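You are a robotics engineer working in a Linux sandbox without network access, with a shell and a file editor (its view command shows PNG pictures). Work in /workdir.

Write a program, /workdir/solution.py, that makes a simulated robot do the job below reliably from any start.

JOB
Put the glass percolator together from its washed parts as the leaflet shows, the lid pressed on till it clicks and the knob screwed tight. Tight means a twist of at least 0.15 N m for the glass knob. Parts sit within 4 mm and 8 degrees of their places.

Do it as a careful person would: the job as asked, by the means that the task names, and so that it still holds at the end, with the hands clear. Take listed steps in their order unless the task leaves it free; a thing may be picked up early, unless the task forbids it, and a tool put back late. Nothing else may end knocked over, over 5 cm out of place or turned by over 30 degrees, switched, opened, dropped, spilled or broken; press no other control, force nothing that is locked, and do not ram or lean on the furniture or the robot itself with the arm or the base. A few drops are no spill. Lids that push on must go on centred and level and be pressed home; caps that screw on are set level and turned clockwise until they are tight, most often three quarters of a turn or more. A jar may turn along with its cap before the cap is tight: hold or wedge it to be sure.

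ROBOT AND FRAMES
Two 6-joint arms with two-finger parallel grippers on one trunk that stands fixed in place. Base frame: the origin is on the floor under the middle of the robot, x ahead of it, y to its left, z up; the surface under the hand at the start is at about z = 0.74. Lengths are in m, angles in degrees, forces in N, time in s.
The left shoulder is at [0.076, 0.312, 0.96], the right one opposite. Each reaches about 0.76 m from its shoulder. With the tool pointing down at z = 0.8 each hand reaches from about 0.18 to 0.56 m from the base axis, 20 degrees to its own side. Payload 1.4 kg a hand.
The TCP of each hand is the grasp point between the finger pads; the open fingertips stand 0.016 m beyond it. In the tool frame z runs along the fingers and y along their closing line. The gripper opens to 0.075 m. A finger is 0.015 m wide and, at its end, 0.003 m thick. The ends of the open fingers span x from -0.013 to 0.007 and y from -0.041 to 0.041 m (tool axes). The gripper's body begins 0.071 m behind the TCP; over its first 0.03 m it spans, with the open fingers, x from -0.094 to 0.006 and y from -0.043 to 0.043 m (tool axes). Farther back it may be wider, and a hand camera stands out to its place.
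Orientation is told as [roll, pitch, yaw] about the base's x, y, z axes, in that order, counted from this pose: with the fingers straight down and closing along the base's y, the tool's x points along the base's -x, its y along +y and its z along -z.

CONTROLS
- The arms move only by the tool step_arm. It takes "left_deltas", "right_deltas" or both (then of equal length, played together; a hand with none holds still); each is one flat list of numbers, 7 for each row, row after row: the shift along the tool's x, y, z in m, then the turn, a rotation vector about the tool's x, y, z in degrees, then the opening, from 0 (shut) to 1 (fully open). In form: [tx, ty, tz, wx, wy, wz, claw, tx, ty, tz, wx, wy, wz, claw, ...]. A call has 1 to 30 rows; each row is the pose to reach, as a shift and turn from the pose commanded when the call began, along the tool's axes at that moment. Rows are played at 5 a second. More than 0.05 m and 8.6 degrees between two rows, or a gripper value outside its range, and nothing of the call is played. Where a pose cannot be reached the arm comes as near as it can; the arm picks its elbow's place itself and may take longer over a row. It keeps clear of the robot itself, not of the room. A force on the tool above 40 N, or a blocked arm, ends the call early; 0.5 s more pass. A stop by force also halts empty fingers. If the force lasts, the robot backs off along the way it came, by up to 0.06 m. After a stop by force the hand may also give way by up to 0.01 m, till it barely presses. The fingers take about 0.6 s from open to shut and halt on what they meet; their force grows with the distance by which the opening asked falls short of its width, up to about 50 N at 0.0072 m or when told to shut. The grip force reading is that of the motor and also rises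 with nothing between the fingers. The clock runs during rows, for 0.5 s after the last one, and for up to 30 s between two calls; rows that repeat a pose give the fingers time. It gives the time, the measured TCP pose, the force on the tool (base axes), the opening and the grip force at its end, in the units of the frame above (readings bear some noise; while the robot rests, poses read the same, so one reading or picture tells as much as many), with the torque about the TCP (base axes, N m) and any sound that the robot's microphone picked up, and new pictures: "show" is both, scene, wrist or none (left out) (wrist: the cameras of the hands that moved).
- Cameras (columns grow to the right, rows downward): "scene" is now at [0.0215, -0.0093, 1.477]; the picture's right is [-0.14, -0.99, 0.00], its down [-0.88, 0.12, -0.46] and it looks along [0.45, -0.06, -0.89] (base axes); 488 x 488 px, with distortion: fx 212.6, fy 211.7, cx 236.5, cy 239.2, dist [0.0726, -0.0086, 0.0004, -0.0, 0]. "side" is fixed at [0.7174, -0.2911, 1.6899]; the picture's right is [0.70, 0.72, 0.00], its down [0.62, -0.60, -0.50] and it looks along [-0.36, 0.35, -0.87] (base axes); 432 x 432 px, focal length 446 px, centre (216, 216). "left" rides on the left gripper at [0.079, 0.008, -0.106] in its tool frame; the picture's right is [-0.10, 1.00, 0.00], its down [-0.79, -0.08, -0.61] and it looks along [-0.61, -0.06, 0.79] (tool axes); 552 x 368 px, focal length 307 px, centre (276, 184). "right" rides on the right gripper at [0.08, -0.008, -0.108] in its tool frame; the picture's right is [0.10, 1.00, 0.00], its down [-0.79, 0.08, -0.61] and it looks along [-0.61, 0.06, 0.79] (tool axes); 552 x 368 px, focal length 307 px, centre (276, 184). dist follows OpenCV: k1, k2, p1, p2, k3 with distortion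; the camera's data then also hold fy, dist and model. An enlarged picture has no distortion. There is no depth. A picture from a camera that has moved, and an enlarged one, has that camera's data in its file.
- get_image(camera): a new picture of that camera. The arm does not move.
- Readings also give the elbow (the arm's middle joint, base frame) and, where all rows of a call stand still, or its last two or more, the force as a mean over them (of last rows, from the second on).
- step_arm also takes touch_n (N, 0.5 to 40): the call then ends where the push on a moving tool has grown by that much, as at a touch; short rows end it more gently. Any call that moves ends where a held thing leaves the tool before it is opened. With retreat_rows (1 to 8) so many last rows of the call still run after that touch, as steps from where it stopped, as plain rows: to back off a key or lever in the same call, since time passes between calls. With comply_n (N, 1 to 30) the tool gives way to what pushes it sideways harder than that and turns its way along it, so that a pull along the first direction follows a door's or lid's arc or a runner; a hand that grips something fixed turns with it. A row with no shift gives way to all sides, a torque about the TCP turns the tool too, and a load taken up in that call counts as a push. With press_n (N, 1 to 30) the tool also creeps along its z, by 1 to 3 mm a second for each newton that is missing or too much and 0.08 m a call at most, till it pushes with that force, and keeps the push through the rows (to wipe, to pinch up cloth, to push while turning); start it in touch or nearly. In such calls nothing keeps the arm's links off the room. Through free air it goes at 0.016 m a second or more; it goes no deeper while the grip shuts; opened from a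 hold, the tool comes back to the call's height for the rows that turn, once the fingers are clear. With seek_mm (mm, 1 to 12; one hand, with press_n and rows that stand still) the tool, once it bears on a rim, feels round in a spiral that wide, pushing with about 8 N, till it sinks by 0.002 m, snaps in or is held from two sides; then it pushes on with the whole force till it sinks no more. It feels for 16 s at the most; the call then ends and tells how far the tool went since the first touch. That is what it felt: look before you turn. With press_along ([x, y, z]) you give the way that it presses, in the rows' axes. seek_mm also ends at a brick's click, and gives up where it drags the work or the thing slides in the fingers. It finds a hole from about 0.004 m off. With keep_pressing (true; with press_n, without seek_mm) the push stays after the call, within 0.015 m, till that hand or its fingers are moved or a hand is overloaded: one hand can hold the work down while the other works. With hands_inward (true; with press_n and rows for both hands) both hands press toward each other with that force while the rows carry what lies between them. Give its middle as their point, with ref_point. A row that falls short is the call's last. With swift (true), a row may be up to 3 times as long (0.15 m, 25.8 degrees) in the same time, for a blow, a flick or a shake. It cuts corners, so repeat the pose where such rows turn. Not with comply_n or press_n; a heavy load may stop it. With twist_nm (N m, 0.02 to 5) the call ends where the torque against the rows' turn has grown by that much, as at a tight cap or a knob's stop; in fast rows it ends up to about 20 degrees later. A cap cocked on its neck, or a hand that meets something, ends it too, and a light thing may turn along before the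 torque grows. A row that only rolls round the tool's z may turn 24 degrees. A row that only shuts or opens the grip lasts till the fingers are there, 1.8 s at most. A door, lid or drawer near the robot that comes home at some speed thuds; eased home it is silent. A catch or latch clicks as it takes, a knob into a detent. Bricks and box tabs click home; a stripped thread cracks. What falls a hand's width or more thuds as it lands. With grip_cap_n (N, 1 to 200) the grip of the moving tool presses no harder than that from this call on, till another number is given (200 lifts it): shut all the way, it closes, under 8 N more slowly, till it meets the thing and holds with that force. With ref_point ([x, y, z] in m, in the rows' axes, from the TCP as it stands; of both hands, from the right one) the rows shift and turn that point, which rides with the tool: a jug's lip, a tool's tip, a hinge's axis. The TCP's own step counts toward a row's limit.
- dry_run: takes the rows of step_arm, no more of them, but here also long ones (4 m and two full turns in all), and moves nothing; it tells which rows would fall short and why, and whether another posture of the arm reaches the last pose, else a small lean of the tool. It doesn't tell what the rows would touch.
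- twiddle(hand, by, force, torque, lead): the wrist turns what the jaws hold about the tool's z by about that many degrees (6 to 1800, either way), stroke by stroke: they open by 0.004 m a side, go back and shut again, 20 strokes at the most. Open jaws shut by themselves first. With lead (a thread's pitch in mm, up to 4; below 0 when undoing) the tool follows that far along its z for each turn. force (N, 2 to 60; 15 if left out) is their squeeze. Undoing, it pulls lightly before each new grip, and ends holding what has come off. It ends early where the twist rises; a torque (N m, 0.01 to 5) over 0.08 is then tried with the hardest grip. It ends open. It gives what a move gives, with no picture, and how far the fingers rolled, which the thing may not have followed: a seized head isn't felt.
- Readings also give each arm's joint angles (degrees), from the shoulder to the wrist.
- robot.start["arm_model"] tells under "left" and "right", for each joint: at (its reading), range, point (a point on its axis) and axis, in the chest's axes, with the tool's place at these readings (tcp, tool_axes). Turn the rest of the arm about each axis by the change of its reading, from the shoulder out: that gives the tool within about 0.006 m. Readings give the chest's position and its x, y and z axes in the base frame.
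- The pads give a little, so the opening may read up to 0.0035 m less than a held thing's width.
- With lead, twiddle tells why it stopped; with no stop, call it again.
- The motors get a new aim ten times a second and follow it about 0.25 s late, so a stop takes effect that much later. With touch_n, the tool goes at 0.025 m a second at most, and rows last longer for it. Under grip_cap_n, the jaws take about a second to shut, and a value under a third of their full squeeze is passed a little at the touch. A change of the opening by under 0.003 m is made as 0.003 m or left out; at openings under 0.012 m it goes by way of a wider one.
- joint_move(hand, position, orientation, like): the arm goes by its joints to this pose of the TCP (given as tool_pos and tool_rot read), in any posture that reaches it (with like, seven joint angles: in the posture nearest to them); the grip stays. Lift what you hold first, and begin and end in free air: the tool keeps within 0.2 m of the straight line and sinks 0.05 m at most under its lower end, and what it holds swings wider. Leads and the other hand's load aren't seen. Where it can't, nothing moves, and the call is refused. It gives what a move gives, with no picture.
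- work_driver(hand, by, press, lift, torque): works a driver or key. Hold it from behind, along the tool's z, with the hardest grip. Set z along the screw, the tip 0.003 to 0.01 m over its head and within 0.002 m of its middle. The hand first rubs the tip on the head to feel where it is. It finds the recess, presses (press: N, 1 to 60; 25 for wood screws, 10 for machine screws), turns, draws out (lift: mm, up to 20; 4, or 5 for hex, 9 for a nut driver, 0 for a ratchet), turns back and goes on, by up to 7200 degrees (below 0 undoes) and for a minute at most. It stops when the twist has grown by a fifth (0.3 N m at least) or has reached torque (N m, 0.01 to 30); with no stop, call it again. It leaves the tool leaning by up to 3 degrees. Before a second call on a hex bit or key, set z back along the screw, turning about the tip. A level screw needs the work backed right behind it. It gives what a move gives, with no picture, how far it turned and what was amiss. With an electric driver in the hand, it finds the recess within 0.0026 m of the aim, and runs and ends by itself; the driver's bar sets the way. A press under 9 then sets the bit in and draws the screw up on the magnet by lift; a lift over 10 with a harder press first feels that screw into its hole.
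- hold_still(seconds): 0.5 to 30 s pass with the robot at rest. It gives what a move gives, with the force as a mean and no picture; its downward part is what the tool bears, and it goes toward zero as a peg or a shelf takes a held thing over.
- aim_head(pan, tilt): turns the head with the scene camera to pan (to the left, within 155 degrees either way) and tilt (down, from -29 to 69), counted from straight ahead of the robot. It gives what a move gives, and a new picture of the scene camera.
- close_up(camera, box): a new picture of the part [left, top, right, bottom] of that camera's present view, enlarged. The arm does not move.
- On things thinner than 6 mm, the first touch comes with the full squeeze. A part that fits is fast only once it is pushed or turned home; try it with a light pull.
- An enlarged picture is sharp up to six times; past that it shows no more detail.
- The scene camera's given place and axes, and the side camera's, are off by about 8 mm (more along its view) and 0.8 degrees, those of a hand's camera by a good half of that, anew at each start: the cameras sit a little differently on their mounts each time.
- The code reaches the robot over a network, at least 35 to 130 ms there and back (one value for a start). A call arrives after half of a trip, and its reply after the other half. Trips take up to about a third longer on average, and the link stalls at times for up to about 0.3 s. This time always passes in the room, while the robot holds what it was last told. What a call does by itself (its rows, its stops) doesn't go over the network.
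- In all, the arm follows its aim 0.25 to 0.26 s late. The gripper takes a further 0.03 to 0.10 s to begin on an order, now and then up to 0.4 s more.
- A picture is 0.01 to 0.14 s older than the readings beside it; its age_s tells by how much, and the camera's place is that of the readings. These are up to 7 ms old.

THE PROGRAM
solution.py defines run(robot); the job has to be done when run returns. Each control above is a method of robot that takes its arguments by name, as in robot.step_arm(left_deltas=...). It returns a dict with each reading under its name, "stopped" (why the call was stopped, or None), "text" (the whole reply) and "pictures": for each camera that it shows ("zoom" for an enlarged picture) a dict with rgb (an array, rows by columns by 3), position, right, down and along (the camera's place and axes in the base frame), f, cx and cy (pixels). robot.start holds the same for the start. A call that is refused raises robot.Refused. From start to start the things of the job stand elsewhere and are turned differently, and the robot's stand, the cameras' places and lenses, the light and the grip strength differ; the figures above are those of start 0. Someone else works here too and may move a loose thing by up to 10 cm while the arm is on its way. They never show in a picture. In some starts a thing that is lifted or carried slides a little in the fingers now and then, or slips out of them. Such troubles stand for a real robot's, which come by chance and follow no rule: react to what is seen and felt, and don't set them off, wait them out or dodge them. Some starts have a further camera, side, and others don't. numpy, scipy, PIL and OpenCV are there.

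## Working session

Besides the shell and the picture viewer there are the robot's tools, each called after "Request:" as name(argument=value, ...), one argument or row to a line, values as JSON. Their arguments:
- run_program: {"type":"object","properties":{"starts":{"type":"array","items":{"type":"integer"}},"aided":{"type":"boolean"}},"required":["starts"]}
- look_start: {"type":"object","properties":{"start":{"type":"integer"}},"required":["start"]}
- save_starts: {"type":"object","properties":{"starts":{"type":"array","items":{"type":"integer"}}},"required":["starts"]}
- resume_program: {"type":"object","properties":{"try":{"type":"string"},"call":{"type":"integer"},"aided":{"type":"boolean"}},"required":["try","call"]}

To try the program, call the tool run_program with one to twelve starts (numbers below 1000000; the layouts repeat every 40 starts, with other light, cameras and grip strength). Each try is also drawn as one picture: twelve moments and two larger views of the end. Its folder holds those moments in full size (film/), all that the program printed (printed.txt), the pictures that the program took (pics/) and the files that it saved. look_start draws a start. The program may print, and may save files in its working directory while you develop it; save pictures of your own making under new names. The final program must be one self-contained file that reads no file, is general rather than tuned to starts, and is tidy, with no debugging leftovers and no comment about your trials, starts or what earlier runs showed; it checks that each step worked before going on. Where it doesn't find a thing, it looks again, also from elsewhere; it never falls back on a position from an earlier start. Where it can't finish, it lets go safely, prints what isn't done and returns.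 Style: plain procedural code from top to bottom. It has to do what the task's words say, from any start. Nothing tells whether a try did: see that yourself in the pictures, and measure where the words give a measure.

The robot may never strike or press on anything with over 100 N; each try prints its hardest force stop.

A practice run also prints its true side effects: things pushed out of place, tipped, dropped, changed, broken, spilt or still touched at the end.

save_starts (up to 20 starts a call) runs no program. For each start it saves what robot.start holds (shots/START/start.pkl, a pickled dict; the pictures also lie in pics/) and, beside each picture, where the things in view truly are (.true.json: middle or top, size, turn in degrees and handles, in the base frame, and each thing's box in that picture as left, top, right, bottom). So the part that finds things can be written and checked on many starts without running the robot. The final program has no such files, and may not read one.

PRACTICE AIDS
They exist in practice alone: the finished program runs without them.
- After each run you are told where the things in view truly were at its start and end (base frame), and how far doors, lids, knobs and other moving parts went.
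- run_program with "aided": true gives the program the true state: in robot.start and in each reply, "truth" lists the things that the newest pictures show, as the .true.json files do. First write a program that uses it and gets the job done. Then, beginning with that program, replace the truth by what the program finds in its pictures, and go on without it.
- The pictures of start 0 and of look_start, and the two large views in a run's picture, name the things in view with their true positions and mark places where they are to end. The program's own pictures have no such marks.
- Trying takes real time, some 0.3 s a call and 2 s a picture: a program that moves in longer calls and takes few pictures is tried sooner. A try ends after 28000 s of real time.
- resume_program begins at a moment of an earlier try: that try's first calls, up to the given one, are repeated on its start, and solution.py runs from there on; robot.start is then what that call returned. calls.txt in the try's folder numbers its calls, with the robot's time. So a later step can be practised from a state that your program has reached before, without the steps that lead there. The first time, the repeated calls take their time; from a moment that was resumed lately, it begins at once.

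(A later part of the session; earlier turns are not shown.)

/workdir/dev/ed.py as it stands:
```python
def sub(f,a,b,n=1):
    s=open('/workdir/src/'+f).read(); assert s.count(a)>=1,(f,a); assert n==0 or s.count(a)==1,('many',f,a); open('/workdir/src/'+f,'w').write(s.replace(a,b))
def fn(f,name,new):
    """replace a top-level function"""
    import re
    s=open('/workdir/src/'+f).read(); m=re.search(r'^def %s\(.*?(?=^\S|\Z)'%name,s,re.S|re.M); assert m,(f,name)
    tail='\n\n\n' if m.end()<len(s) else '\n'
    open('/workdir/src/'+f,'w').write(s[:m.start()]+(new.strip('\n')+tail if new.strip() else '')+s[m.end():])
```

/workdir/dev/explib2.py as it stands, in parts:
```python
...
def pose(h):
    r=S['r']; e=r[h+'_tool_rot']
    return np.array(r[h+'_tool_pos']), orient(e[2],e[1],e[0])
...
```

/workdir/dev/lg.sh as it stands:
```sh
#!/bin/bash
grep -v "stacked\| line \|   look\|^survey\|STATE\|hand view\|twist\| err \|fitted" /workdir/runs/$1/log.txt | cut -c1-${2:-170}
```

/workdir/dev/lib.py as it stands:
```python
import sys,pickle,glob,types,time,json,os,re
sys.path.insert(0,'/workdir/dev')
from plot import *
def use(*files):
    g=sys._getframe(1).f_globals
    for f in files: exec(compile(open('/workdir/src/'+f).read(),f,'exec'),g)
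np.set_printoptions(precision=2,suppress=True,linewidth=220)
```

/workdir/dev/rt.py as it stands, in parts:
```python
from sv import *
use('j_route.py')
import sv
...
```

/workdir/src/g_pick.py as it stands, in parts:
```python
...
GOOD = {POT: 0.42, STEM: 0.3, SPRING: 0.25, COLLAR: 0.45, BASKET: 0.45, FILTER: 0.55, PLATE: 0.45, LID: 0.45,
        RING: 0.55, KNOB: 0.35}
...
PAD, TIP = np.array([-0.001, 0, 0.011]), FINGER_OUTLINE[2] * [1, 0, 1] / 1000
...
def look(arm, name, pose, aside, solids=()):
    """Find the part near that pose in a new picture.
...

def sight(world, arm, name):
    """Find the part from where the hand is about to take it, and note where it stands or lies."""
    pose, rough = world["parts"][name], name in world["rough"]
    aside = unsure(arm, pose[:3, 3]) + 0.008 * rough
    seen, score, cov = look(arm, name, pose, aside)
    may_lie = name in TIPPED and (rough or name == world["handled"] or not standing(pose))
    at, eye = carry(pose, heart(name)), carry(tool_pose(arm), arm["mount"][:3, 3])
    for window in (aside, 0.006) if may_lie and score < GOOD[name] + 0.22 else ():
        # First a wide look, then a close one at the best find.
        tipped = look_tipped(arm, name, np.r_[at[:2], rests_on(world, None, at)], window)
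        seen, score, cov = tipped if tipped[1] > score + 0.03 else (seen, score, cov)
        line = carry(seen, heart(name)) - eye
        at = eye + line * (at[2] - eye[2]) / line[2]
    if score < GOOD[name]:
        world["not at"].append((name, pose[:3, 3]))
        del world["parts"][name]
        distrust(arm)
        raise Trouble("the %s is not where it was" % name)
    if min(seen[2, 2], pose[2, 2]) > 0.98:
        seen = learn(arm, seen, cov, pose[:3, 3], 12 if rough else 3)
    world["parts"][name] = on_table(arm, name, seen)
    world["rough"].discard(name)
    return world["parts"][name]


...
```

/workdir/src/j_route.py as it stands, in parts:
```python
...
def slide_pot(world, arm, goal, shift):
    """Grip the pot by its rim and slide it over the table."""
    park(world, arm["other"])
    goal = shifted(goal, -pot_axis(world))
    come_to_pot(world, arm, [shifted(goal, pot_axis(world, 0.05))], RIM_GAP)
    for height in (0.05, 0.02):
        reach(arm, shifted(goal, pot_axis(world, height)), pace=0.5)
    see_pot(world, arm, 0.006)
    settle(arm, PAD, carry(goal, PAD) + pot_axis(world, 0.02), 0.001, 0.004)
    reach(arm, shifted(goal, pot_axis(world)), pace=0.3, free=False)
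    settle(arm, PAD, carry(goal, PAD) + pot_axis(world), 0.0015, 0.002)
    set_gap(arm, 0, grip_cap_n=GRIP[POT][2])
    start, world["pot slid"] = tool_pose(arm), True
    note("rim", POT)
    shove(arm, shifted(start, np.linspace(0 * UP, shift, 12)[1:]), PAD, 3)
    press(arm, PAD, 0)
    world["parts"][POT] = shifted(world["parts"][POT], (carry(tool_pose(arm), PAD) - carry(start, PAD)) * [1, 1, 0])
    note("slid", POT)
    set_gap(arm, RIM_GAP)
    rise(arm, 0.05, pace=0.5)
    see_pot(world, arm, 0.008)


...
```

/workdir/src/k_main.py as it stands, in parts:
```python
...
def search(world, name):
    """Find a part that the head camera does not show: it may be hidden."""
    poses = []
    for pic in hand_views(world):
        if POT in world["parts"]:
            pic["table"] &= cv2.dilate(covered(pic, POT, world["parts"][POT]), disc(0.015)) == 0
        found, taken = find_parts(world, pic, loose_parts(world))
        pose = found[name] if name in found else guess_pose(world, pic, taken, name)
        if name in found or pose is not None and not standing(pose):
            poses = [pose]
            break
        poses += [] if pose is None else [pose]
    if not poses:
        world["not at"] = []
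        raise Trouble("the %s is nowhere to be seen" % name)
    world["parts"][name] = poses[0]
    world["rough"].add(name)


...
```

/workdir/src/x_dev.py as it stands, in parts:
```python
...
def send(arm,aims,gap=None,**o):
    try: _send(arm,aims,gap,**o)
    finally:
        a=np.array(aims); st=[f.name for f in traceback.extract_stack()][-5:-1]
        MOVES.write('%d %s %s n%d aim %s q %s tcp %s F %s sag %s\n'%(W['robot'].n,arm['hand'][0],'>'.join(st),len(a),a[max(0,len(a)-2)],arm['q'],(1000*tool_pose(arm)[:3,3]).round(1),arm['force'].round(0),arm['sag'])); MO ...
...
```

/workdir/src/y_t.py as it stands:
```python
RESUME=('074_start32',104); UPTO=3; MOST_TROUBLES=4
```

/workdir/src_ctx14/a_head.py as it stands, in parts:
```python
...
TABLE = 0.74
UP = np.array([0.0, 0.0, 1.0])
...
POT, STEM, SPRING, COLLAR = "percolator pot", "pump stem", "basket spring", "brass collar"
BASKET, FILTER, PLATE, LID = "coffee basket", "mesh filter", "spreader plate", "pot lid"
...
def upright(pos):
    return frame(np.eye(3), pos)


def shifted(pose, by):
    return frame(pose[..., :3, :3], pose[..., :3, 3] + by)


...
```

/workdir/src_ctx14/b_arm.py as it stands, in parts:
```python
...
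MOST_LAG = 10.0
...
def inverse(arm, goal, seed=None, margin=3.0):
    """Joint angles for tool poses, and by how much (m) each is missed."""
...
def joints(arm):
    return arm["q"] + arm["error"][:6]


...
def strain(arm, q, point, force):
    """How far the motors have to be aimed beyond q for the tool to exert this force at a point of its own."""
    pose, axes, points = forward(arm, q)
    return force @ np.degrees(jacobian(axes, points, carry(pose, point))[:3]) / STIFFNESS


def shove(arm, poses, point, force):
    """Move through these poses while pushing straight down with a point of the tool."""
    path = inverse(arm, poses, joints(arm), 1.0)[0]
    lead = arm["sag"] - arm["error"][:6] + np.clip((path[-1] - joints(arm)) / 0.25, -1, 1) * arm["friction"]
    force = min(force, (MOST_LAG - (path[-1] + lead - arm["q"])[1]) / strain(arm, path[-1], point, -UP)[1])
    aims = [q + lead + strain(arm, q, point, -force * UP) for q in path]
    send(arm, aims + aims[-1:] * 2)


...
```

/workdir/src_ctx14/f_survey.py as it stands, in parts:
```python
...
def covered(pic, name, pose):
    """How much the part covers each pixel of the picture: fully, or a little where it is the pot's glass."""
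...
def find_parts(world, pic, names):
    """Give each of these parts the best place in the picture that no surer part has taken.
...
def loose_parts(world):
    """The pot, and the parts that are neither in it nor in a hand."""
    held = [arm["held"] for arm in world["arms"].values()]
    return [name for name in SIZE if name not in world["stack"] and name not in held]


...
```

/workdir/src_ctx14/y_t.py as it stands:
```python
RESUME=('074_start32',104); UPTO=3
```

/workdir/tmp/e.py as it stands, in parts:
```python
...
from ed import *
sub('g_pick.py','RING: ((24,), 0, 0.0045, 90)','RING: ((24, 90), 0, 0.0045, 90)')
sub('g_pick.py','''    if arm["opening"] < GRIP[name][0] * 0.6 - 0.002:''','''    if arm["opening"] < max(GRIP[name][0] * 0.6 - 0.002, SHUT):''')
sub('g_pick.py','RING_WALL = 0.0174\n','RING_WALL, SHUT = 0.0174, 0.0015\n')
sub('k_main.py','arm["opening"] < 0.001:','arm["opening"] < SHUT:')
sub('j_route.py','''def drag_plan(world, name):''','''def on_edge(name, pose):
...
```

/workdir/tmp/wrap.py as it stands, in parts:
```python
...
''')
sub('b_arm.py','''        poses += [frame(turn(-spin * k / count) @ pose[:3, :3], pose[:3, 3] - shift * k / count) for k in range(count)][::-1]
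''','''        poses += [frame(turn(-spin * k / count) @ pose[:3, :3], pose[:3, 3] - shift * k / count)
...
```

```bash
cd /workdir; r=$(ls runs | tail -1); echo $r; dev/lg.sh $r 220 | head -80
```

```text
078_start32
  121 route pot slide=0.56 left=0.0 shift=[ 32.51 -19.68  -0.  ]
  131 rim pot  true-pot [0. 0.] z 0 tilt 0 F [-0. -0.  0.]
  MOVED 134 percolator pot [0.318, -0.035, 0.807] [0.342, -0.05, 0.807] 92.0 92.0 0
  134 slid pot  true-pot [0. 0.] z 0 tilt 0 F [-1. -0.  0.]
  137 route collar drag=1.0 left=0.0 yaw=0.0 pitch=10.0 shift=[0.03 0.12 0.  ]
  !! 148 None ["right hand out of reach, approached as far as the arm can: row 2 (row 2: the arm would meet the robot's body; short by 0.03 m and 5.0 degrees)"]
PRINT 148 brass collar: the right arm stopped: out of reach
  149 trouble collar  true-pot [-157.41   41.79] z 0 tilt 0 F [-0. -1. -2.]
  MOVED 163 percolator pot [0.342, -0.05, 0.806] [0.358, -0.052, 0.806] 92.0 96.0 0
  163 route collar drag=1.0 left=0.0 yaw=0.0 pitch=10.0 shift=[0.03 0.12 0.  ]
  !! 175 None ["right hand out of reach, approached as far as the arm can: row 2 (row 2: the arm would meet the robot's body; short by 0.027 m and 4.0 degrees)"]
PRINT 175 brass collar: the right arm stopped: out of reach
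  176 trouble collar  true-pot [-174.23   43.74] z 0 tilt 0 F [ 0.  0. -2.]
PRINT 190 brass collar: no hand can take the brass collar where it is
  191 trouble collar  true-pot [-175.44   44.71] z 0 tilt 0 F [0. 1. 0.]
  201 route collar cost=6.94 left=0.0 yaw=-81.64 pitch=28.0 goal=[  0.34  -0.45   0.74 -43.19  28.  ]
  tipped brass collar s0.59 at [ 434.84 -138.53  763.97] axis [-0.07  0.05  1.  ]
  tipped brass collar s0.41 at [ 435.11 -138.4   748.43] axis [-0.08  0.05  1.  ]
PRINT 223 brass collar: the brass collar is not in the fingers
  MOVED 224 mesh filter [0.44, -0.142, 0.75] [0.436, -0.141, 0.75] 137.0 137.0 0
  224 trouble collar  true-pot [-175.44   44.71] z 0 tilt 0 | bel [ 76.   -80.    64.48] F [ 0. -1.  0.]
PRINT 227 not done: brass collar, coffee basket, mesh filter, spreader plate, pot lid, sealing ring, glass knob
PRINT 228 END 188s [('stem', 4, 0), ('spring', 62, 0), ('collar', 0, 0), ('basket', 0, 0), ('filter', 0, 0), ('plate', 0, 0), ('lid', 0, 0), ('ring', 20, 0), ('knob', 0, 0)]
peak MB 485
```

```bash
cd /workdir; awk '$1>=128 && $1<=150' runs/078_start32/moves.txt | cut -c1-215; python3 dev/pv.py 078_start32 2>&1 | tail -5; cat dev/pv.py
```

```text
129 r make_room>slide_pot>reach>glide n7 aim [ 50.43  22.18 103.07  45.84  86.59  -7.95] q [ 50.74  20.77 102.33  46.74  87.63  -7.61] tcp [278.7 -25.  880.5] F [-1. -0. -1.] sag [ 0.02 -0.08  0.   -0.12  0.   -0.04
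130 r advance>make_room>slide_pot>set_gap n3 aim [ 50.76  20.69 102.33  46.62  87.63  -7.64] q [ 50.77  20.77 102.3   46.72  87.71  -7.6 ] tcp [278.9 -24.9 880.6] F [-0. -0.  0.] sag [ 0.02 -0.08  0.   -0.12  0.   -
132 r advance>make_room>slide_pot>shove n13 aim [ 44.48  24.27  99.64  48.7   85.54 -14.26] q [ 45.38  22.42 100.16  48.11  84.81 -13.1 ] tcp [303.6 -40.5 880.2] F [-5. -1.  3.] sag [ 0.02 -0.08  0.   -0.12  0.   -0
133 r advance>make_room>slide_pot>press n5 aim [ 45.4   22.34 100.16  47.99  84.81 -13.14] q [ 45.43  22.31 100.15  48.12  84.68 -13.09] tcp [303.2 -39.9 880.9] F [-1. -0.  0.] sag [ 0.02 -0.08  0.   -0.12  0.   -0.
135 r advance>make_room>slide_pot>set_gap n3 aim [ 45.45  22.22 100.15  48.    84.68 -13.13] q [ 45.43  22.29 100.15  48.13  84.63 -13.11] tcp [303.1 -39.8 881. ] F [-0. -1. -2.] sag [ 0.02 -0.08  0.   -0.12  0.   -
136 r slide_pot>rise>reach>glide n9 aim [ 45.23  18.52  90.71  60.04  84.56 -13.48] q [ 45.39  20.27  91.97  58.8   84.61 -13.2 ] tcp [302.5 -40.1 928.1] F [1. 0. 0.] sag [ 0.02 -0.08  0.   -0.12  0.   -0.04]
138 r drag>travel>travel>glide n22 aim [50.4  24.14 91.35 72.   80.15 50.5 ] q [49.92 22.93 90.61 73.27 81.19 49.69] tcp [214.6 -18.6 932.7] F [ 0. -0. -1.] sag [ 0.02 -0.16 -0.03 -0.1   0.   -0.04]
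140 r advance>drag>reach>glide n18 aim [ 55.74  33.05 115.52  38.13  79.5   55.9 ] q [ 54.96  31.94 114.67  39.36  80.53  55.1 ] tcp [176.6 -19.6 783.9] F [ 0.  0. -1.] sag [ 0.02 -0.16 -0.1  -0.08  0.   -0.04]
143 r advance>drag>reach>glide n6 aim [ 55.77  34.84 116.02  35.82  81.2   54.98] q [ 55.27  33.54 115.42  36.95  80.5   55.09] tcp [174.8 -19.5 772.5] F [ 0. -1. -1.] sag [ 0.02 -0.18 -0.12 -0.05  0.   -0.04]
146 r drag>slide_along>reach>glide n6 aim [ 55.28  36.62 115.65  33.77  81.32  55.12] q [ 55.2   34.3  115.43  36.02  80.5   55.2 ] tcp [175.8 -18.7 768. ] F [-1. -1.  4.] sag [ 0.02 -0.15 -0.12 -0.02  0.   -0.04]
147 r advance>drag>slide_along>press n5 aim [ 55.23  34.95 115.68  34.95  81.8   55.16] q [ 55.16  34.25 115.42  36.04  80.61  55.19] tcp [176.3 -18.8 768.2] F [-0.  0.  4.] sag [ 0.02 -0.15 -0.12 -0.02  0.   -0.04]
148 r advance>drag>slide_along>shove n17 aim [60.7  44.25 70.72 63.6  65.37 61.28] q [ 55.34  33.75 114.32  38.75  77.92  55.19] tcp [168.7 -15.  778.3] F [-0. -1. -2.] sag [ 0.02 -0.15 -0.12 -0.02  0.   -0.04]
/workdir/runs/078_start32 [(0, 'percolator pot 0.67'), (1, 'percolator pot 0.62'), (2, 'rim percolator pot'), (3, 'slid percolator pot'), (4, 'percolator pot 0.61'), (5, 'brass collar 0.71'), (6, 'brass collar 0.00'), (7, 'brass collar 0.00'), (8, 'brass collar 0.00'), (9, 'brass collar 0.00'), (10, 'trouble brass collar'), (11, 'brass collar 0.71'), (12, 'brass collar 0.00'), (13, 'brass collar 0.00'), (14, 'brass collar 0.00'), (15, 'brass collar 0.00'), (16, 'trouble brass collar'), (17, 'trouble brass collar'), (18, 'brass collar 0.51'), (19, 'tipped brass collar 0.59'), (20, 'tipped brass collar 0.41'), (21, 'brass collar 0.58'), (22, 'brass collar 0.62'), (23, 'brass collar 0.58'), (24, 'brass collar 0.58'), (25, 'trouble brass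 collar')]
from lib import *
d=sorted(glob.glob('/workdir/runs/*'))[-1] if sys.argv[1]=='-' else sorted(glob.glob('/workdir/runs/'+sys.argv[1]+'*'))[0]
P=pickle.load(open(d+'/pics.pkl','rb'))
if len(sys.argv)==2: print(d,[(i,t) for i,(t,_) in enumerate(P)]); sys.exit()
idx=[]
for a in sys.argv[2].split(','):
    if re.match(r'^-?\d+$',a): idx.append(int(a))
    elif re.match(r'^-?\d*:-?\d*$',a): idx+=list(range(len(P)))[slice(*[int(x) if x else None for x in a.split(':')])]
    else: idx+=[i for i,(t,_) in enumerate(P) if re.search(a,t)]
ims=[]
for i in idx:
    im=cv2.imdecode(P[i][1],1)
    if im.shape[1]==552: im=np.ascontiguousarray(im[::-1,::-1])
    cv2.putText(im,'%d %s'%(i,P[i][0]),(4,18),0,0.6,(255,255,0),2); ims.append(im)
n=int(sys.argv[3]) if len(sys.argv)>3 else 4
sheet(ims,'/workdir/tmp/a.png',min(n,len(ims)),min(1,1600/(552*n)))
```

```bash
cd /workdir/dev; python3 - <<'E'
from ed import *
fn('b_arm.py','shove','''def shove(arm, poses, point, force):
    """Move through these poses, three at least, while pushing straight down with a point of the tool."""
    path = inverse(arm, poses, joints(arm), 1.0)[0]
    lead = arm["sag"] - arm["error"][:6] + np.clip((path[-1] - joints(arm)) / 0.25, -1, 1) * arm["friction"]
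    force = min(force, (MOST_LAG - (path[2] + lead - arm["q"])[1]) / strain(arm, path[2], point, -UP)[1])
    aims = [q + lead + strain(arm, q, point, -force * UP) for q in path]
    send(arm, aims + aims[-1:] * 2)
''')
sub('j_route.py','''    shove(arm, shifted(start, np.linspace(0 * UP, shift, 12)[1:]), PAD, 3)
''','''    # The soft wrist trails its aim while it pushes.
    shove(arm, shifted(start, np.linspace(0 * UP, 1.15 * shift, 12)[1:]), PAD, 3)
''')
sub('g_pick.py','''def sight(world, arm, name):''','''def is_hub(arm, pose):
    """Whether what looks like the collar is rather the hub of a bigger part."""
    at = upright(np.r_[pose[:2, 3], TABLE])
    return any(look(arm, name, at, 0.012)[1] > GOOD[name] + 0.1 for name in (BASKET, FILTER, PLATE))


def sight(world, arm, name):''')
sub('g_pick.py','''    if score < GOOD[name]:
        world["not at"]''','''    if score < GOOD[name] or name == COLLAR and rough and is_hub(arm, seen):
        world["not at"]''')
sub('k_main.py','''        found, taken = find_parts(world, pic, loose_parts(world))
''','''        found, taken = find_parts(world, pic, loose_parts(world))
        for other in set(world["parts"]) - world["rough"]:
            taken = np.maximum(taken, covered(pic, other, world["parts"][other]))
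''')
E
sed -n 181,198p ../src/f_survey.py; cd ..; dev/b.sh x_dev.py y_t.py
```

```text
def covered(pic, name, pose):
    """How much the part covers each pixel of the picture: fully, or a little where it is the pot's glass."""
    mask = np.zeros(pic["free"].shape, np.float32)
    edge = np.rint(outline(MODELS[name], pose, pic)[1]).astype(np.int32)
    height = MODELS[name]["at"][:, 2]
    if name == POT:
        base = project(pic, pose[:3, 3] + 0.046 * level(np.arange(0, 360, 20)))[0].astype(np.int32)
        cv2.fillConvexPoly(mask, cv2.convexHull(np.vstack([edge, base])), 0.25)
        lines = [project(pic, carry(pose, np.insert(path, 1, 0, axis=1)))[0].astype(np.int32)
                 for path in (HANDLE, SPOUT)]
        cv2.polylines(mask, lines, False, 1, 40)
        cv2.polylines(mask, [cv2.convexHull(edge[height > 0.13])], True, 1, 10)
        return mask
    for piece in (edge[height < 0.02], edge[height > 0.015]) if name == STEM else (edge,):
        cv2.fillConvexPoly(mask, cv2.convexHull(piece), 1)
    return cv2.dilate(mask, disc(0.0016))
```

Request:
resume_program(
  try="074_start32",
  call=104,
  aided=true,
)

```text
start 32: the program ran to its end; ended at 402 s after 120 calls; force stops 0; side effects: none; picture: runs/079_start32/film.png
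truly, at the start (base frame, m): percolator pot middle [0.318, -0.036, 0.806], turned 91.0 degrees; pump stem middle [0.404, 0.142, 0.811], turned -138.0 degrees; basket spring middle [0.385, 0.317, 0.749], turned -78.0 degrees; coffee basket middle [0.473, -0.031, 0.758], turned -11.0 degrees; mesh filter middle [0.44, -0.142, 0.75], turned 137.0 degrees; spreader plate middle [0.45, 0.315, 0.748], turned -82.0 degrees; sealing ring middle [0.241, 0.261, 0.762], turned -124.0 degrees; pot lid middle [0.29, -0.277, 0.756], turned -125.0 degrees; glass knob middle [0.635, -0.191, 0.754], turned -36.0 degrees; draining board middle [0.269, 0.302, 0.75], turned -124.0 degrees
truly, at the end (base frame, m): percolator pot middle [0.345, -0.052, 0.806], turned 92.0 degrees; pump stem middle [0.344, -0.064, 0.815], turned 179.0 degrees; basket spring middle [0.344, -0.063, 0.811], turned -148.0 degrees; brass collar middle [0.345, -0.064, 0.824], turned -46.0 degrees; coffee basket middle [0.473, -0.031, 0.758], turned -11.0 degrees; mesh filter middle [0.44, -0.142, 0.75], turned 137.0 degrees; spreader plate middle [0.45, 0.315, 0.748], turned -82.0 degrees; sealing ring middle [0.241, 0.261, 0.762], turned -124.0 degrees; pot lid middle [0.29, -0.277, 0.756], turned -125.0 degrees; glass knob middle [0.635, -0.191, 0.754], turned -36.0 degrees; draining board middle [0.269, 0.302, 0.75], turned -124.0 degrees
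giving up: upto
not done: coffee basket, mesh filter, spreader plate, pot lid, sealing ring, glass knob
END 172s [('stem', 4, 0), ('spring', 62, 0), ('collar', 80, 0), ('basket', 0, 0), ('filter', 0, 0), ('plate', 0, 0), ('lid', 0, 0), ('ring', 20, 0), ('knob', 0, 0)]
```

```bash
cd /workdir; r=$(ls runs | tail -1); echo $r; dev/lg.sh $r 220 | head -80; python3 dev/pv.py $r
```

```text
079_start32
  121 route pot slide=0.8 left=0.0 shift=[ 32.57 -19.58  -0.  ]
  133 rim pot  true-pot [0. 0.] z 0 tilt 0 F [-1.  0. -0.]
  MOVED 136 percolator pot [0.318, -0.036, 0.807] [0.345, -0.052, 0.807] 91.0 92.0 0
  136 slid pot  true-pot [0. 0.] z 0 tilt 0 F [-1. -0.  1.]
  139 route collar drag=1.0 left=0.0 yaw=0.0 pitch=10.0 shift=[0.03 0.12 0.  ]
  156 dragged collar  true-pot [-160.41   43.79] z 0 tilt 0 F [ 1. -0.  2.]
  157 route collar cost=5.59 left=1.0 yaw=18.83 pitch=28.0 goal=[  0.34   0.12   0.74 -32.74  28.  ]
  176 picked collar grasp=[-4.71 -0.86 17.54] open=18.5 pitch=29.11 roll=6.52 true-pot [-98.41 143.79] z 43 tilt 1 | bel [-98.56 142.39  44.69] F [ 0. -0. -0.]
  179 down collar  true-pot [ -3.41 181.79] z 0 tilt 5 | bel [ -3.6  181.34   4.12] F [-1.  1.  3.]
  181 route collar cost=0.3 left=1.0 yaw=-32.66 pitch=-22.0 goal=0.0
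  196 picked collar grasp=[ 0.44 -0.04 18.13] open=18.5 pitch=-21.97 roll=-0.04 true-pot [ -1.41 180.79] z 46 tilt 0 | bel [ -1.67 180.75  43.76] F [-1.  1. -0.]
  212 entered collar ok=1.0 true-pot [-1.41  0.79] z 139 tilt 2 | bel [ -1.87   1.28 139.25] F [-1.  1. -1.]
  214 lowered collar  true-pot [-1.41  0.79] z 84 tilt 0 | bel [-1.19 -0.05 83.23] F [-1. -0. -1.]
  217 released collar  true-pot [-0.41 -0.21] z 80 tilt 0 F [ 1. -1.  0.]
PRINT 220 giving up: upto
PRINT 223 not done: coffee basket, mesh filter, spreader plate, pot lid, sealing ring, glass knob
PRINT 224 END 172s [('stem', 4, 0), ('spring', 62, 0), ('collar', 80, 0), ('basket', 0, 0), ('filter', 0, 0), ('plate', 0, 0), ('lid', 0, 0), ('ring', 20, 0), ('knob', 0, 0)]
peak MB 483
/workdir/runs/079_start32 [(0, 'percolator pot 0.67'), (1, 'percolator pot 0.62'), (2, 'rim percolator pot'), (3, 'slid percolator pot'), (4, 'percolator pot 0.60'), (5, 'brass collar 0.72'), (6, 'coffee basket 0.32'), (7, 'mesh filter 0.33'), (8, 'spreader plate 0.46'), (9, 'brass collar 0.00'), (10, 'brass collar 0.00'), (11, 'brass collar 0.00'), (12, 'brass collar 0.00'), (13, 'dragged brass collar'), (14, 'brass collar 0.78'), (15, 'coffee basket 0.18'), (16, 'mesh filter 0.39'), (17, 'spreader plate 0.35'), (18, 'brass collar 0.75'), (19, 'brass collar 0.80'), (20, 'brass collar 0.77'), (21, 'picked brass collar'), (22, 'down brass collar'), (23, 'brass collar 0.71'), (24, 'coffee basket 0.06'), (25, 'mesh filter 0.25'), (26, 'spreader plate 0.29'), (27, 'brass collar 0.73'), (28, 'brass collar 0.63'), (29, 'brass collar 0.69'), (30, 'picked brass collar'), (31, 'brass collar 0.61'), (32, 'percolator pot 0.65'), (33, 'in pump stem 0.51'), (34, 'brass collar 0.55'), (35, 'percolator pot 0.63'), (36, 'brass collar 0.58'), (37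, 'percolator pot 0.62'), (38, 'entered brass collar'), (39, 'lowered brass collar'), (40, 'released brass collar'), (41, 'percolator pot 0.59'), (42, 'in pump stem 0.54'), (43, 'in brass collar 0.71')]
```

```bash
cd /workdir/dev; python3 - <<'E'
from ed import *
fn('g_pick.py','is_hub','''def is_hub(arm, pose, score):
    """Whether what looks like the collar is rather the hub of a bigger part."""
    at = upright(np.r_[pose[:2, 3], TABLE])
    return any(look(arm, name, at, 0.012)[1] > max(GOOD[name] + 0.1, score - 0.05) for name in (BASKET, FILTER, PLATE))
''')
sub('g_pick.py','is_hub(arm, seen):','is_hub(arm, seen, score):')
E
grep -n DRAG ../tmp/rt_b.txt | sed 's/.*\(^[0-9]*:\)/\1/' | grep -o "^[0-9]*: *[0-9]*\|...:DRAG" | tr '\n' ' '; cd ..; echo "UPTO=3; MOST_TROUBLES=5" > src/y_t.py; dev/b.sh x_dev.py y_t.py
```

```text
21:20 col:DRAG 24:23 fil:DRAG 
```

Request:
run_program(
  starts=[72,112,152,192,232,272],
  aided=true,
)

```text
start 72: the program ran to its end; ended at 382 s after 218 calls; force stops 0; side effects: none; picture: runs/080_start72/film.png
truly, at the start (base frame, m): percolator pot middle [0.318, -0.036, 0.806], turned 91.0 degrees; pump stem middle [0.404, 0.142, 0.811], turned -138.0 degrees; basket spring middle [0.385, 0.317, 0.749], turned -78.0 degrees; brass collar middle [0.185, -0.02, 0.744], turned 16.0 degrees; coffee basket middle [0.473, -0.031, 0.758], turned -11.0 degrees; mesh filter middle [0.44, -0.142, 0.75], turned 137.0 degrees; spreader plate middle [0.45, 0.315, 0.748], turned -82.0 degrees; sealing ring middle [0.241, 0.261, 0.762], turned -124.0 degrees; pot lid middle [0.29, -0.277, 0.756], turned -125.0 degrees; glass knob middle [0.635, -0.191, 0.754], turned -36.0 degrees; draining board middle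 [0.269, 0.302, 0.75], turned -124.0 degrees; leaflet middle [0.687, 0.083, 0.873], turned -106.0 degrees
truly, at the end (base frame, m): percolator pot middle [0.291, -0.046, 0.806], turned 93.0 degrees; pump stem middle [0.291, -0.058, 0.815], turned 166.0 degrees; basket spring middle [0.291, -0.059, 0.811], turned -147.0 degrees; brass collar middle [0.185, -0.02, 0.744], turned 16.0 degrees; coffee basket middle [0.473, -0.031, 0.758], turned -11.0 degrees; mesh filter middle [0.44, -0.142, 0.75], turned 137.0 degrees; spreader plate middle [0.45, 0.315, 0.748], turned -82.0 degrees; sealing ring middle [0.241, 0.261, 0.762], turned -124.0 degrees; pot lid middle [0.29, -0.277, 0.756], turned -125.0 degrees; glass knob middle [0.635, -0.191, 0.754], turned -36.0 degrees; draining board middle [0.269, 0.302, 0.75], turned -124.0 degrees
brass collar: the brass collar is not where it was
brass collar: no hand can take the brass collar where it is
brass collar: the brass collar is not where it was
brass collar: no hand can take the brass collar where it is
brass collar: no hand can take the brass collar where it is
giving up: the brass collar could not be fitted
not done: brass collar, coffee basket, mesh filter, spreader plate, pot lid, sealing ring, glass knob
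END 335s [('stem', 4, 0), ('spring', 62, 0), ('collar', 0, 0), ('basket', 0, 0), ('filter', 0, 0), ('plate', 0, 0), ('lid', 0, 0), ('ring', 20, 0), ('knob', 0, 0)]

start 112: the program ran to its end; ended at 454 s after 259 calls; force stops 0; side effects: none; picture: runs/080_start112/film.png
truly, at the start (base frame, m): percolator pot middle [0.318, -0.036, 0.806], turned 91.0 degrees; pump stem middle [0.404, 0.142, 0.811], turned -138.0 degrees; basket spring middle [0.385, 0.317, 0.749], turned -78.0 degrees; brass collar middle [0.185, -0.02, 0.744], turned 16.0 degrees; coffee basket middle [0.473, -0.032, 0.758], turned -11.0 degrees; mesh filter middle [0.439, -0.142, 0.75], turned 137.0 degrees; spreader plate middle [0.45, 0.315, 0.748], turned -82.0 degrees; sealing ring middle [0.241, 0.261, 0.762], turned -124.0 degrees; pot lid middle [0.29, -0.277, 0.756], turned -125.0 degrees; glass knob middle [0.635, -0.191, 0.754], turned -37.0 degrees; draining board middle [0.269, 0.302, 0.75], turned -124.0 degrees; leaflet middle [0.687, 0.083, 0.873], turned -106.0 degrees
truly, at the end (base frame, m): percolator pot middle [0.345, -0.051, 0.806], turned 93.0 degrees; pump stem middle [0.344, -0.064, 0.815], turned -178.0 degrees; basket spring middle [0.344, -0.065, 0.811], turned -144.0 degrees; brass collar middle [0.344, -0.064, 0.824], turned -17.0 degrees; coffee basket middle [0.473, -0.032, 0.758], turned -11.0 degrees; mesh filter middle [0.439, -0.142, 0.75], turned 137.0 degrees; spreader plate middle [0.45, 0.315, 0.748], turned -82.0 degrees; sealing ring middle [0.241, 0.261, 0.762], turned -124.0 degrees; pot lid middle [0.29, -0.277, 0.756], turned -125.0 degrees; glass knob middle [0.635, -0.191, 0.754], turned -37.0 degrees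; draining board middle [0.269, 0.302, 0.75], turned -124.0 degrees
brass collar: the brass collar is not where it was
giving up: upto
not done: coffee basket, mesh filter, spreader plate, pot lid, sealing ring, glass knob
END 373s [('stem', 4, 0), ('spring', 62, 0), ('collar', 80, 0), ('basket', 0, 0), ('filter', 0, 0), ('plate', 0, 0), ('lid', 0, 0), ('ring', 20, 0), ('knob', 0, 0)]

start 152: the program ran to its end; ended at 404 s after 240 calls; force stops 0; side effects: none; picture: runs/080_start152/film.png
truly, at the start (base frame, m): percolator pot middle [0.318, -0.036, 0.806], turned 91.0 degrees; pump stem middle [0.404, 0.142, 0.811], turned -138.0 degrees; basket spring middle [0.385, 0.317, 0.749], turned -78.0 degrees; brass collar middle [0.185, -0.02, 0.744], turned 16.0 degrees; coffee basket middle [0.473, -0.032, 0.758], turned -11.0 degrees; mesh filter middle [0.439, -0.142, 0.75], turned 137.0 degrees; spreader plate middle [0.45, 0.315, 0.748], turned -82.0 degrees; sealing ring middle [0.241, 0.261, 0.762], turned -124.0 degrees; pot lid middle [0.29, -0.277, 0.756], turned -125.0 degrees; glass knob middle [0.635, -0.191, 0.754], turned -37.0 degrees; draining board middle [0.269, 0.302, 0.75], turned -124.0 degrees; leaflet middle [0.687, 0.083, 0.873], turned -106.0 degrees
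truly, at the end (base frame, m): percolator pot middle [0.346, -0.054, 0.806], turned 91.0 degrees; pump stem middle [0.347, -0.066, 0.815], turned 162.0 degrees; basket spring middle [0.346, -0.065, 0.811], turned -150.0 degrees; brass collar middle [0.347, -0.066, 0.824], turned -76.0 degrees; coffee basket middle [0.473, -0.032, 0.758], turned -11.0 degrees; mesh filter middle [0.439, -0.142, 0.75], turned 137.0 degrees; spreader plate middle [0.45, 0.315, 0.748], turned -82.0 degrees; sealing ring middle [0.241, 0.261, 0.762], turned -124.0 degrees; pot lid middle [0.29, -0.277, 0.756], turned -125.0 degrees; glass knob middle [0.635, -0.191, 0.754], turned -37.0 degrees; draining board middle [0.269, 0.302, 0.75], turned -124.0 degrees
giving up: upto
not done: coffee basket, mesh filter, spreader plate, pot lid, sealing ring, glass knob
END 345s [('stem', 4, 0), ('spring', 62, 0), ('collar', 80, 0), ('basket', 0, 0), ('filter', 0, 0), ('plate', 0, 0), ('lid', 0, 0), ('ring', 20, 0), ('knob', 0, 0)]

start 192: the program ran to its end; ended at 813 s after 390 calls; force stops 0; side effects: none; picture: runs/080_start192/film.png
truly, at the start (base frame, m): percolator pot middle [0.318, -0.036, 0.806], turned 91.0 degrees; pump stem middle [0.404, 0.142, 0.811], turned -138.0 degrees; basket spring middle [0.385, 0.317, 0.749], turned -78.0 degrees; brass collar middle [0.185, -0.02, 0.744], turned 16.0 degrees; coffee basket middle [0.473, -0.032, 0.758], turned -11.0 degrees; mesh filter middle [0.439, -0.142, 0.75], turned 137.0 degrees; spreader plate middle [0.45, 0.315, 0.748], turned -82.0 degrees; sealing ring middle [0.241, 0.261, 0.762], turned -124.0 degrees; pot lid middle [0.29, -0.277, 0.756], turned -125.0 degrees; glass knob middle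 [0.635, -0.191, 0.754], turned -37.0 degrees; draining board middle [0.269, 0.302, 0.75], turned -124.0 degrees
truly, at the end (base frame, m): percolator pot middle [0.344, -0.052, 0.806], turned 92.0 degrees; pump stem middle [0.345, -0.064, 0.815], turned 158.0 degrees; basket spring middle [0.345, -0.064, 0.811], turned -148.0 degrees; brass collar middle [0.179, -0.08, 0.744], turned 27.0 degrees; coffee basket middle [0.473, -0.032, 0.758], turned -11.0 degrees; mesh filter middle [0.439, -0.142, 0.75], turned 137.0 degrees; spreader plate middle [0.45, 0.315, 0.748], turned -82.0 degrees; sealing ring middle [0.241, 0.261, 0.762], turned -124.0 degrees; pot lid middle [0.29, -0.277, 0.756], turned -125.0 degrees; glass knob middle [0.635, -0.191, 0.754], turned -37.0 degrees; draining board middle [0.269, 0.302, 0.75], turned -124.0 degrees
brass collar: the brass collar is not where it was
brass collar: no hand can take the brass collar where it is
brass collar: no hand can take the brass collar where it is
brass collar: no hand can take the brass collar where it is
brass collar: no hand can take the brass collar where it is
giving up: the brass collar could not be fitted
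not done: brass collar, coffee basket, mesh filter, spreader plate, pot lid, sealing ring, glass knob
END 567s [('stem', 4, 0), ('spring', 62, 0), ('collar', 0, 0), ('basket', 0, 0), ('filter', 0, 0), ('plate', 0, 0), ('lid', 0, 0), ('ring', 20, 0), ('knob', 0, 0)]

start 232: the program ran to its end; ended at 386 s after 225 calls; force stops 0; side effects: none; picture: runs/080_start232/film.png
truly, at the start (base frame, m): percolator pot middle [0.318, -0.036, 0.806], turned 91.0 degrees; pump stem middle [0.404, 0.142, 0.811], turned -138.0 degrees; basket spring middle [0.385, 0.317, 0.749], turned -78.0 degrees; brass collar middle [0.185, -0.02, 0.744], turned 16.0 degrees; coffee basket middle [0.473, -0.032, 0.758], turned -11.0 degrees; mesh filter middle [0.439, -0.142, 0.75], turned 137.0 degrees; spreader plate middle [0.45, 0.315, 0.748], turned -82.0 degrees; sealing ring middle [0.241, 0.261, 0.762], turned -124.0 degrees; pot lid middle [0.29, -0.277, 0.756], turned -125.0 degrees; glass knob middle [0.635, -0.191, 0.754], turned -37.0 degrees; draining board middle [0.269, 0.302, 0.75], turned -124.0 degrees; leaflet middle [0.687, 0.083, 0.873], turned -106.0 degrees
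truly, at the end (base frame, m): percolator pot middle [0.344, -0.051, 0.806], turned 95.0 degrees; pump stem middle [0.344, -0.063, 0.815], turned -178.0 degrees; basket spring middle [0.344, -0.062, 0.811], turned -144.0 degrees; brass collar middle [0.344, -0.063, 0.824], turned -61.0 degrees; coffee basket middle [0.473, -0.032, 0.758], turned -11.0 degrees; mesh filter middle [0.439, -0.142, 0.75], turned 137.0 degrees; spreader plate middle [0.45, 0.315, 0.748], turned -82.0 degrees; sealing ring middle [0.241, 0.261, 0.762], turned -124.0 degrees; pot lid middle [0.29, -0.277, 0.756], turned -125.0 degrees; glass knob middle [0.635, -0.191, 0.754], turned -37.0 degrees; draining board middle [0.269, 0.302, 0.75], turned -124.0 degrees
giving up: upto
not done: coffee basket, mesh filter, spreader plate, pot lid, sealing ring, glass knob
END 331s [('stem', 4, 0), ('spring', 62, 0), ('collar', 80, 0), ('basket', 0, 0), ('filter', 0, 0), ('plate', 0, 0), ('lid', 0, 0), ('ring', 20, 0), ('knob', 0, 0)]

start 272: the program ran to its end; ended at 405 s after 220 calls; force stops 0; side effects: none; picture: runs/080_start272/film.png
truly, at the start (base frame, m): percolator pot middle [0.318, -0.036, 0.806], turned 91.0 degrees; pump stem middle [0.404, 0.142, 0.811], turned -138.0 degrees; basket spring middle [0.385, 0.317, 0.749], turned -78.0 degrees; coffee basket middle [0.473, -0.032, 0.758], turned -11.0 degrees; mesh filter middle [0.439, -0.142, 0.75], turned 137.0 degrees; spreader plate middle [0.45, 0.315, 0.748], turned -82.0 degrees; sealing ring middle [0.241, 0.261, 0.762], turned -124.0 degrees; pot lid middle [0.29, -0.277, 0.756], turned -125.0 degrees; glass knob middle [0.635, -0.191, 0.754], turned -37.0 degrees; draining board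 middle [0.269, 0.302, 0.75], turned -124.0 degrees
truly, at the end (base frame, m): percolator pot middle [0.35, -0.044, 0.806], turned 92.0 degrees; pump stem middle [0.349, -0.056, 0.815], turned 163.0 degrees; basket spring middle [0.348, -0.056, 0.811], turned -148.0 degrees; brass collar middle [0.349, -0.056, 0.824], turned -46.0 degrees; coffee basket middle [0.473, -0.032, 0.758], turned -11.0 degrees; mesh filter middle [0.439, -0.142, 0.75], turned 137.0 degrees; spreader plate middle [0.45, 0.315, 0.748], turned -82.0 degrees; sealing ring middle [0.241, 0.261, 0.762], turned -124.0 degrees; pot lid middle [0.29, -0.277, 0.756], turned -125.0 degrees; glass knob middle [0.635, -0.191, 0.754], turned -37.0 degrees; draining board middle [0.269, 0.302, 0.75], turned -124.0 degrees
giving up: upto
not done: coffee basket, mesh filter, spreader plate, pot lid, sealing ring, glass knob
END 334s [('stem', 4, 0), ('spring', 62, 0), ('collar', 80, 0), ('basket', 0, 0), ('filter', 0, 0), ('plate', 0, 0), ('lid', 0, 0), ('ring', 20, 0), ('knob', 0, 0)]
```

```bash
cd /workdir; for s in 72 192 112; do echo == $s; dev/lg.sh 080_start$s 200 | sed -n '/STATE.*collar/,$p;/released spring/,$p' | uniq | head -40; done; python3 dev/pv.py 080_start72; python3 dev/pv.py 080_start192
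```

```text
== 72
  102 released spring  true-pot [-0.21 -1.2 ] z 62 tilt 0 F [-0.  0. -1.]
  105 route pot slide=-11.2 left=1.0 shift=[-36.66 -10.01  -0.  ]
  114 rim pot  true-pot [0. 0.] z 0 tilt 0 F [-2.  0.  1.]
  MOVED 117 percolator pot [0.319, -0.038, 0.806] [0.291, -0.046, 0.807] 93.0 93.0 0
  117 slid pot  true-pot [0. 0.] z 0 tilt 0 F [0. 0. 0.]
  120 route collar cost=6.84 left=1.0 yaw=26.43 pitch=36.0 goal=[  0.34   0.21   0.74 -17.85  36.  ]
  tipped brass collar s0.10 at [302.44  15.48 719.71] axis [0.02 0.   1.  ]
  tipped brass collar s0.08 at [303.4   15.36 723.48] axis [-0.01  0.01  1.  ]
PRINT 125 brass collar: the brass collar is not where it was
  126 trouble collar  true-pot [-106.62   37.78] z 0 tilt 0 F [-1.  1.  1.]
PRINT 139 brass collar: no hand can take the brass collar where it is
  140 trouble collar  true-pot [-106.62   37.78] z 0 tilt 0 F [-0.  0. -0.]
  150 route collar cost=0.47 left=0.0 yaw=-65.4 pitch=-22.0 goal=0.0
  tipped brass collar s0.10 at [ 245.12 -621.39  743.61] axis [-0.   -0.01  1.  ]
  tipped brass collar s0.08 at [ 155.4  -640.56  733.72] axis [-0.03 -0.02  1.  ]
PRINT 154 brass collar: the brass collar is not where it was
  155 trouble collar  true-pot [-106.62   37.78] z 0 tilt 0 F [ 1. -1. -0.]
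PRINT 185 brass collar: no hand can take the brass collar where it is
  186 trouble collar  true-pot [-106.62   37.78] z 0 tilt 0 F [-0. -1.  0.]
PRINT 215 brass collar: no hand can take the brass collar where it is
  216 trouble collar  true-pot [-106.62   37.78] z 0 tilt 0 F [1. 0. 0.]
PRINT 217 not done: brass collar, coffee basket, mesh filter, spreader plate, pot lid, sealing ring, glass knob
PRINT 218 END 335s [('stem', 4, 0), ('spring', 62, 0), ('collar', 0, 0), ('basket', 0, 0), ('filter', 0, 0), ('plate', 0, 0), ('lid', 0, 0), ('ring', 20, 0), ('knob', 0, 0)]
peak MB 509
== 192
  116 released spring  true-pot [ 0.79 -1.2 ] z 62 tilt 0 F [-1. -0. -0.]
  136 route pot slide=-1.77 left=0.0 shift=[ 31.49 -21.27  -0.  ]
  146 rim pot  true-pot [0. 0.] z 0 tilt 0 F [ 1. -1.  1.]
  MOVED 149 percolator pot [0.318, -0.036, 0.806] [0.344, -0.052, 0.807] 92.0 92.0 0
  149 slid pot  true-pot [0. 0.] z 0 tilt 0 F [1. 1. 0.]
  152 route collar drag=1.0 left=0.0 yaw=0.0 pitch=10.0 shift=[0.03 0.12 0.  ]
  170 dragged collar  true-pot [-165.41  -16.21] z 0 tilt 0 F [1. 0. 1.]
  171 route collar drag=1.0 left=0.0 yaw=0.0 pitch=20.0 shift=[0.02 0.06 0.  ]
  tipped brass collar s0.03 at [161.82  51.16 707.22] axis [ 0.02 -0.    1.  ]
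  tipped brass collar s0.06 at [165.39  40.17 750.36] axis [ 0.98  0.17 -0.04]
PRINT 175 brass collar: the brass collar is not where it was
  176 trouble collar  true-pot [-165.41  -16.21] z 0 tilt 0 F [ 0. -0.  0.]
PRINT 218 brass collar: no hand can take the brass collar where it is
  219 trouble collar  true-pot [-165.41  -16.21] z 0 tilt 0 F [ 0.  1. -1.]
PRINT 260 brass collar: no hand can take the brass collar where it is
  261 trouble collar  true-pot [-165.41  -16.21] z 0 tilt 0 F [ 0.  0. -1.]
PRINT 324 brass collar: no hand can take the brass collar where it is
  325 trouble collar  true-pot [-165.41  -16.21] z 0 tilt 0 F [1. 0. 1.]
PRINT 387 brass collar: no hand can take the brass collar where it is
  388 trouble collar  true-pot [-165.41  -16.21] z 0 tilt 0 F [0. 0. 1.]
PRINT 389 not done: brass collar, coffee basket, mesh filter, spreader plate, pot lid, sealing ring, glass knob
PRINT 390 END 567s [('stem', 4, 0), ('spring', 62, 0), ('collar', 0, 0), ('basket', 0, 0), ('filter', 0, 0), ('plate', 0, 0), ('lid', 0, 0), ('ring', 20, 0), ('knob', 0, 0)]
peak MB 507
== 112
  106 released spring  true-pot [ 0.79 -1.2 ] z 62 tilt 0 F [-1.  0. -0.]
  109 route collar cost=4.96 left=1.0 yaw=-33.04 pitch=0.0 goal=[  0.34   0.15   0.74 -28.19   0.  ]
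  tipped brass collar s0.15 at [251.36 237.11 744.46] axis [0.01 0.   1.  ]
  tipped brass collar s0.20 at [252.   248.87 757.43] axis [-0.56 -0.83  0.01]
PRINT 113 brass collar: the brass collar is not where it was
  114 trouble collar  true-pot [-133.21   27.8 ] z 0 tilt 0 F [ 0.  0. -0.]
  145 route pot slide=-4.39 left=0.0 shift=[ 32.46 -19.76  -0.  ]
  156 rim pot  true-pot [0. 0.] z 0 tilt 0 F [0. 0. 0.]
  MOVED 159 percolator pot [0.318, -0.034, 0.807] [0.345, -0.051, 0.807] 93.0 93.0 0
  159 slid pot  true-pot [0. 0.] z 0 tilt 0 F [-1. -0.  1.]
  162 route collar drag=1.0 left=0.0 yaw=0.0 pitch=10.0 shift=[0.02 0.08 0.  ]
  178 dragged collar  true-pot [-150.62  112.78] z 0 tilt 0 F [ 1. -1.  1.]
  179 route collar cost=8.29 left=1.0 yaw=27.43 pitch=36.0 goal=[  0.28   0.15   0.74 -34.3   36.  ]
  tipped brass collar s0.76 at [189.24  37.96 723.66] axis [ 0.18 -0.01  0.98]
  tipped brass collar s0.81 at [195.57  38.53 741.19] axis [-0.01  0.01  1.  ]
  204 picked collar grasp=[-4.97 -0.16 19.94] open=18.2 pitch=36.03 roll=1.68 true-pot [-109.62  110.78] z 44 tilt 1 | bel [-109.96  110.88   42.7 ] F [-0.  1. -1.]
  207 down collar  true-pot [-61.62 220.78] z 0 tilt 1 | bel [-64.59 221.32  -3.19] F [ 0. -0.  1.]
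  209 route collar cost=0.46 left=0.0 yaw=63.64 pitch=-22.0 goal=0.0
  227 picked collar grasp=[ 2.01 -0.02 18.69] open=18.7 pitch=-22.02 roll=0.07 true-pot [-60.62 222.78] z 47 tilt 0 | bel [-59.3  222.87  47.6 ] F [ 2.  2. -0.]
  247 entered collar ok=1.0 true-pot [ 0.38 -0.22] z 140 tilt 3 | bel [  0.5   -0.14 141.08] F [-1. -1. -1.]
  249 lowered collar  true-pot [-1.62 -1.22] z 81 tilt 1 | bel [-0.39 -0.25 81.57] F [ 0. -0. -1.]
  252 released collar  true-pot [-1.62 -1.22] z 80 tilt 0 F [1. 0. 1.]
PRINT 255 giving up: upto
PRINT 258 not done: coffee basket, mesh filter, spreader plate, pot lid, sealing ring, glass knob
PRINT 259 END 373s [('stem', 4, 0), ('spring', 62, 0), ('collar', 80, 0), ('basket', 0, 0), ('filter', 0, 0), ('plate', 0, 0), ('lid', 0, 0), ('ring', 20, 0), ('knob', 0, 0)]
peak MB 507
/workdir/runs/080_start72 [(0, 'pump stem 0.65'), (1, 'pump stem 0.73'), (2, 'pump stem 0.73'), (3, 'pump stem 0.66'), (4, 'picked pump stem'), (5, 'pump stem 0.63'), (6, 'percolator pot 0.72'), (7, 'pump stem 0.61'), (8, 'percolator pot 0.68'), (9, 'percolator pot 0.68'), (10, 'entered pump stem'), (11, 'lowered pump stem'), (12, 'released pump stem'), (13, 'percolator pot 0.64'), (14, 'in pump stem 0.57'), (15, 'basket spring 0.59'), (16, 'basket spring 0.52'), (17, 'basket spring 0.52'), (18, 'basket spring 0.47'), (19, 'picked basket spring'), (20, 'basket spring 0.54'), (21, 'percolator pot 0.67'), (22, 'in pump stem 0.48'), (23, 'basket spring 0.56'), (24, 'percolator pot 0.63'), (25, 'basket spring 0.55'), (26, 'percolator pot 0.59'), (27, 'entered basket spring'), (28, 'lowered basket spring'), (29, 'released basket spring'), (30, 'percolator pot 0.61'), (31, 'in pump stem 0.50'), (32, 'in basket spring 0.36'), (33, 'percolator pot 0.70'), (34, 'percolator pot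 0.62'), (35, 'rim percolator pot'), (36, 'slid percolator pot'), (37, 'percolator pot 0.67'), (38, 'brass collar 0.10'), (39, 'tipped brass collar 0.10'), (40, 'tipped brass collar 0.08'), (41, 'trouble brass collar'), (42, 'trouble brass collar'), (43, 'brass collar 0.08'), (44, 'tipped brass collar 0.10'), (45, 'tipped brass collar 0.08'), (46, 'trouble brass collar'), (47, 'trouble brass collar'), (48, 'trouble brass collar')]
/workdir/runs/080_start192 [(0, 'pump stem 0.62'), (1, 'pump stem 0.70'), (2, 'pump stem 0.72'), (3, 'pump stem 0.68'), (4, 'picked pump stem'), (5, 'pump stem 0.61'), (6, 'percolator pot 0.69'), (7, 'pump stem 0.57'), (8, 'percolator pot 0.68'), (9, 'percolator pot 0.68'), (10, 'entered pump stem'), (11, 'lowered pump stem'), (12, 'released pump stem'), (13, 'percolator pot 0.62'), (14, 'in pump stem 0.60'), (15, 'basket spring 0.57'), (16, 'basket spring 0.51'), (17, 'basket spring 0.52'), (18, 'basket spring 0.48'), (19, 'picked basket spring'), (20, 'basket spring 0.56'), (21, 'percolator pot 0.63'), (22, 'in pump stem 0.48'), (23, 'basket spring 0.56'), (24, 'percolator pot 0.60'), (25, 'basket spring 0.58'), (26, 'percolator pot 0.60'), (27, 'basket spring 0.59'), (28, 'percolator pot 0.61'), (29, 'basket spring 0.59'), (30, 'percolator pot 0.61'), (31, 'basket spring 0.58'), (32, 'percolator pot 0.60'), (33, 'entered basket spring'), (34, 'lowered basket spring'), (35, 'released basket spring'), (36, 'percolator pot 0.57'), (37, 'in pump stem 0.50'), (38, 'in basket spring 0.40'), (39, 'percolator pot 0.66'), (40, 'percolator pot 0.63'), (41, 'rim percolator pot'), (42, 'slid percolator pot'), (43, 'percolator pot 0.58'), (44, 'brass collar 0.69'), (45, 'coffee basket 0.30'), (46, 'mesh filter 0.33'), (47, 'spreader plate 0.50'), (48, 'brass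 collar 0.00'), (49, 'brass collar 0.00'), (50, 'brass collar 0.00'), (51, 'brass collar 0.00'), (52, 'dragged brass collar'), (53, 'brass collar 0.09'), (54, 'tipped brass collar 0.03'), (55, 'tipped brass collar 0.06'), (56, 'trouble brass collar'), (57, 'trouble brass collar'), (58, 'trouble brass collar'), (59, 'trouble brass collar'), (60, 'trouble brass collar')]
```

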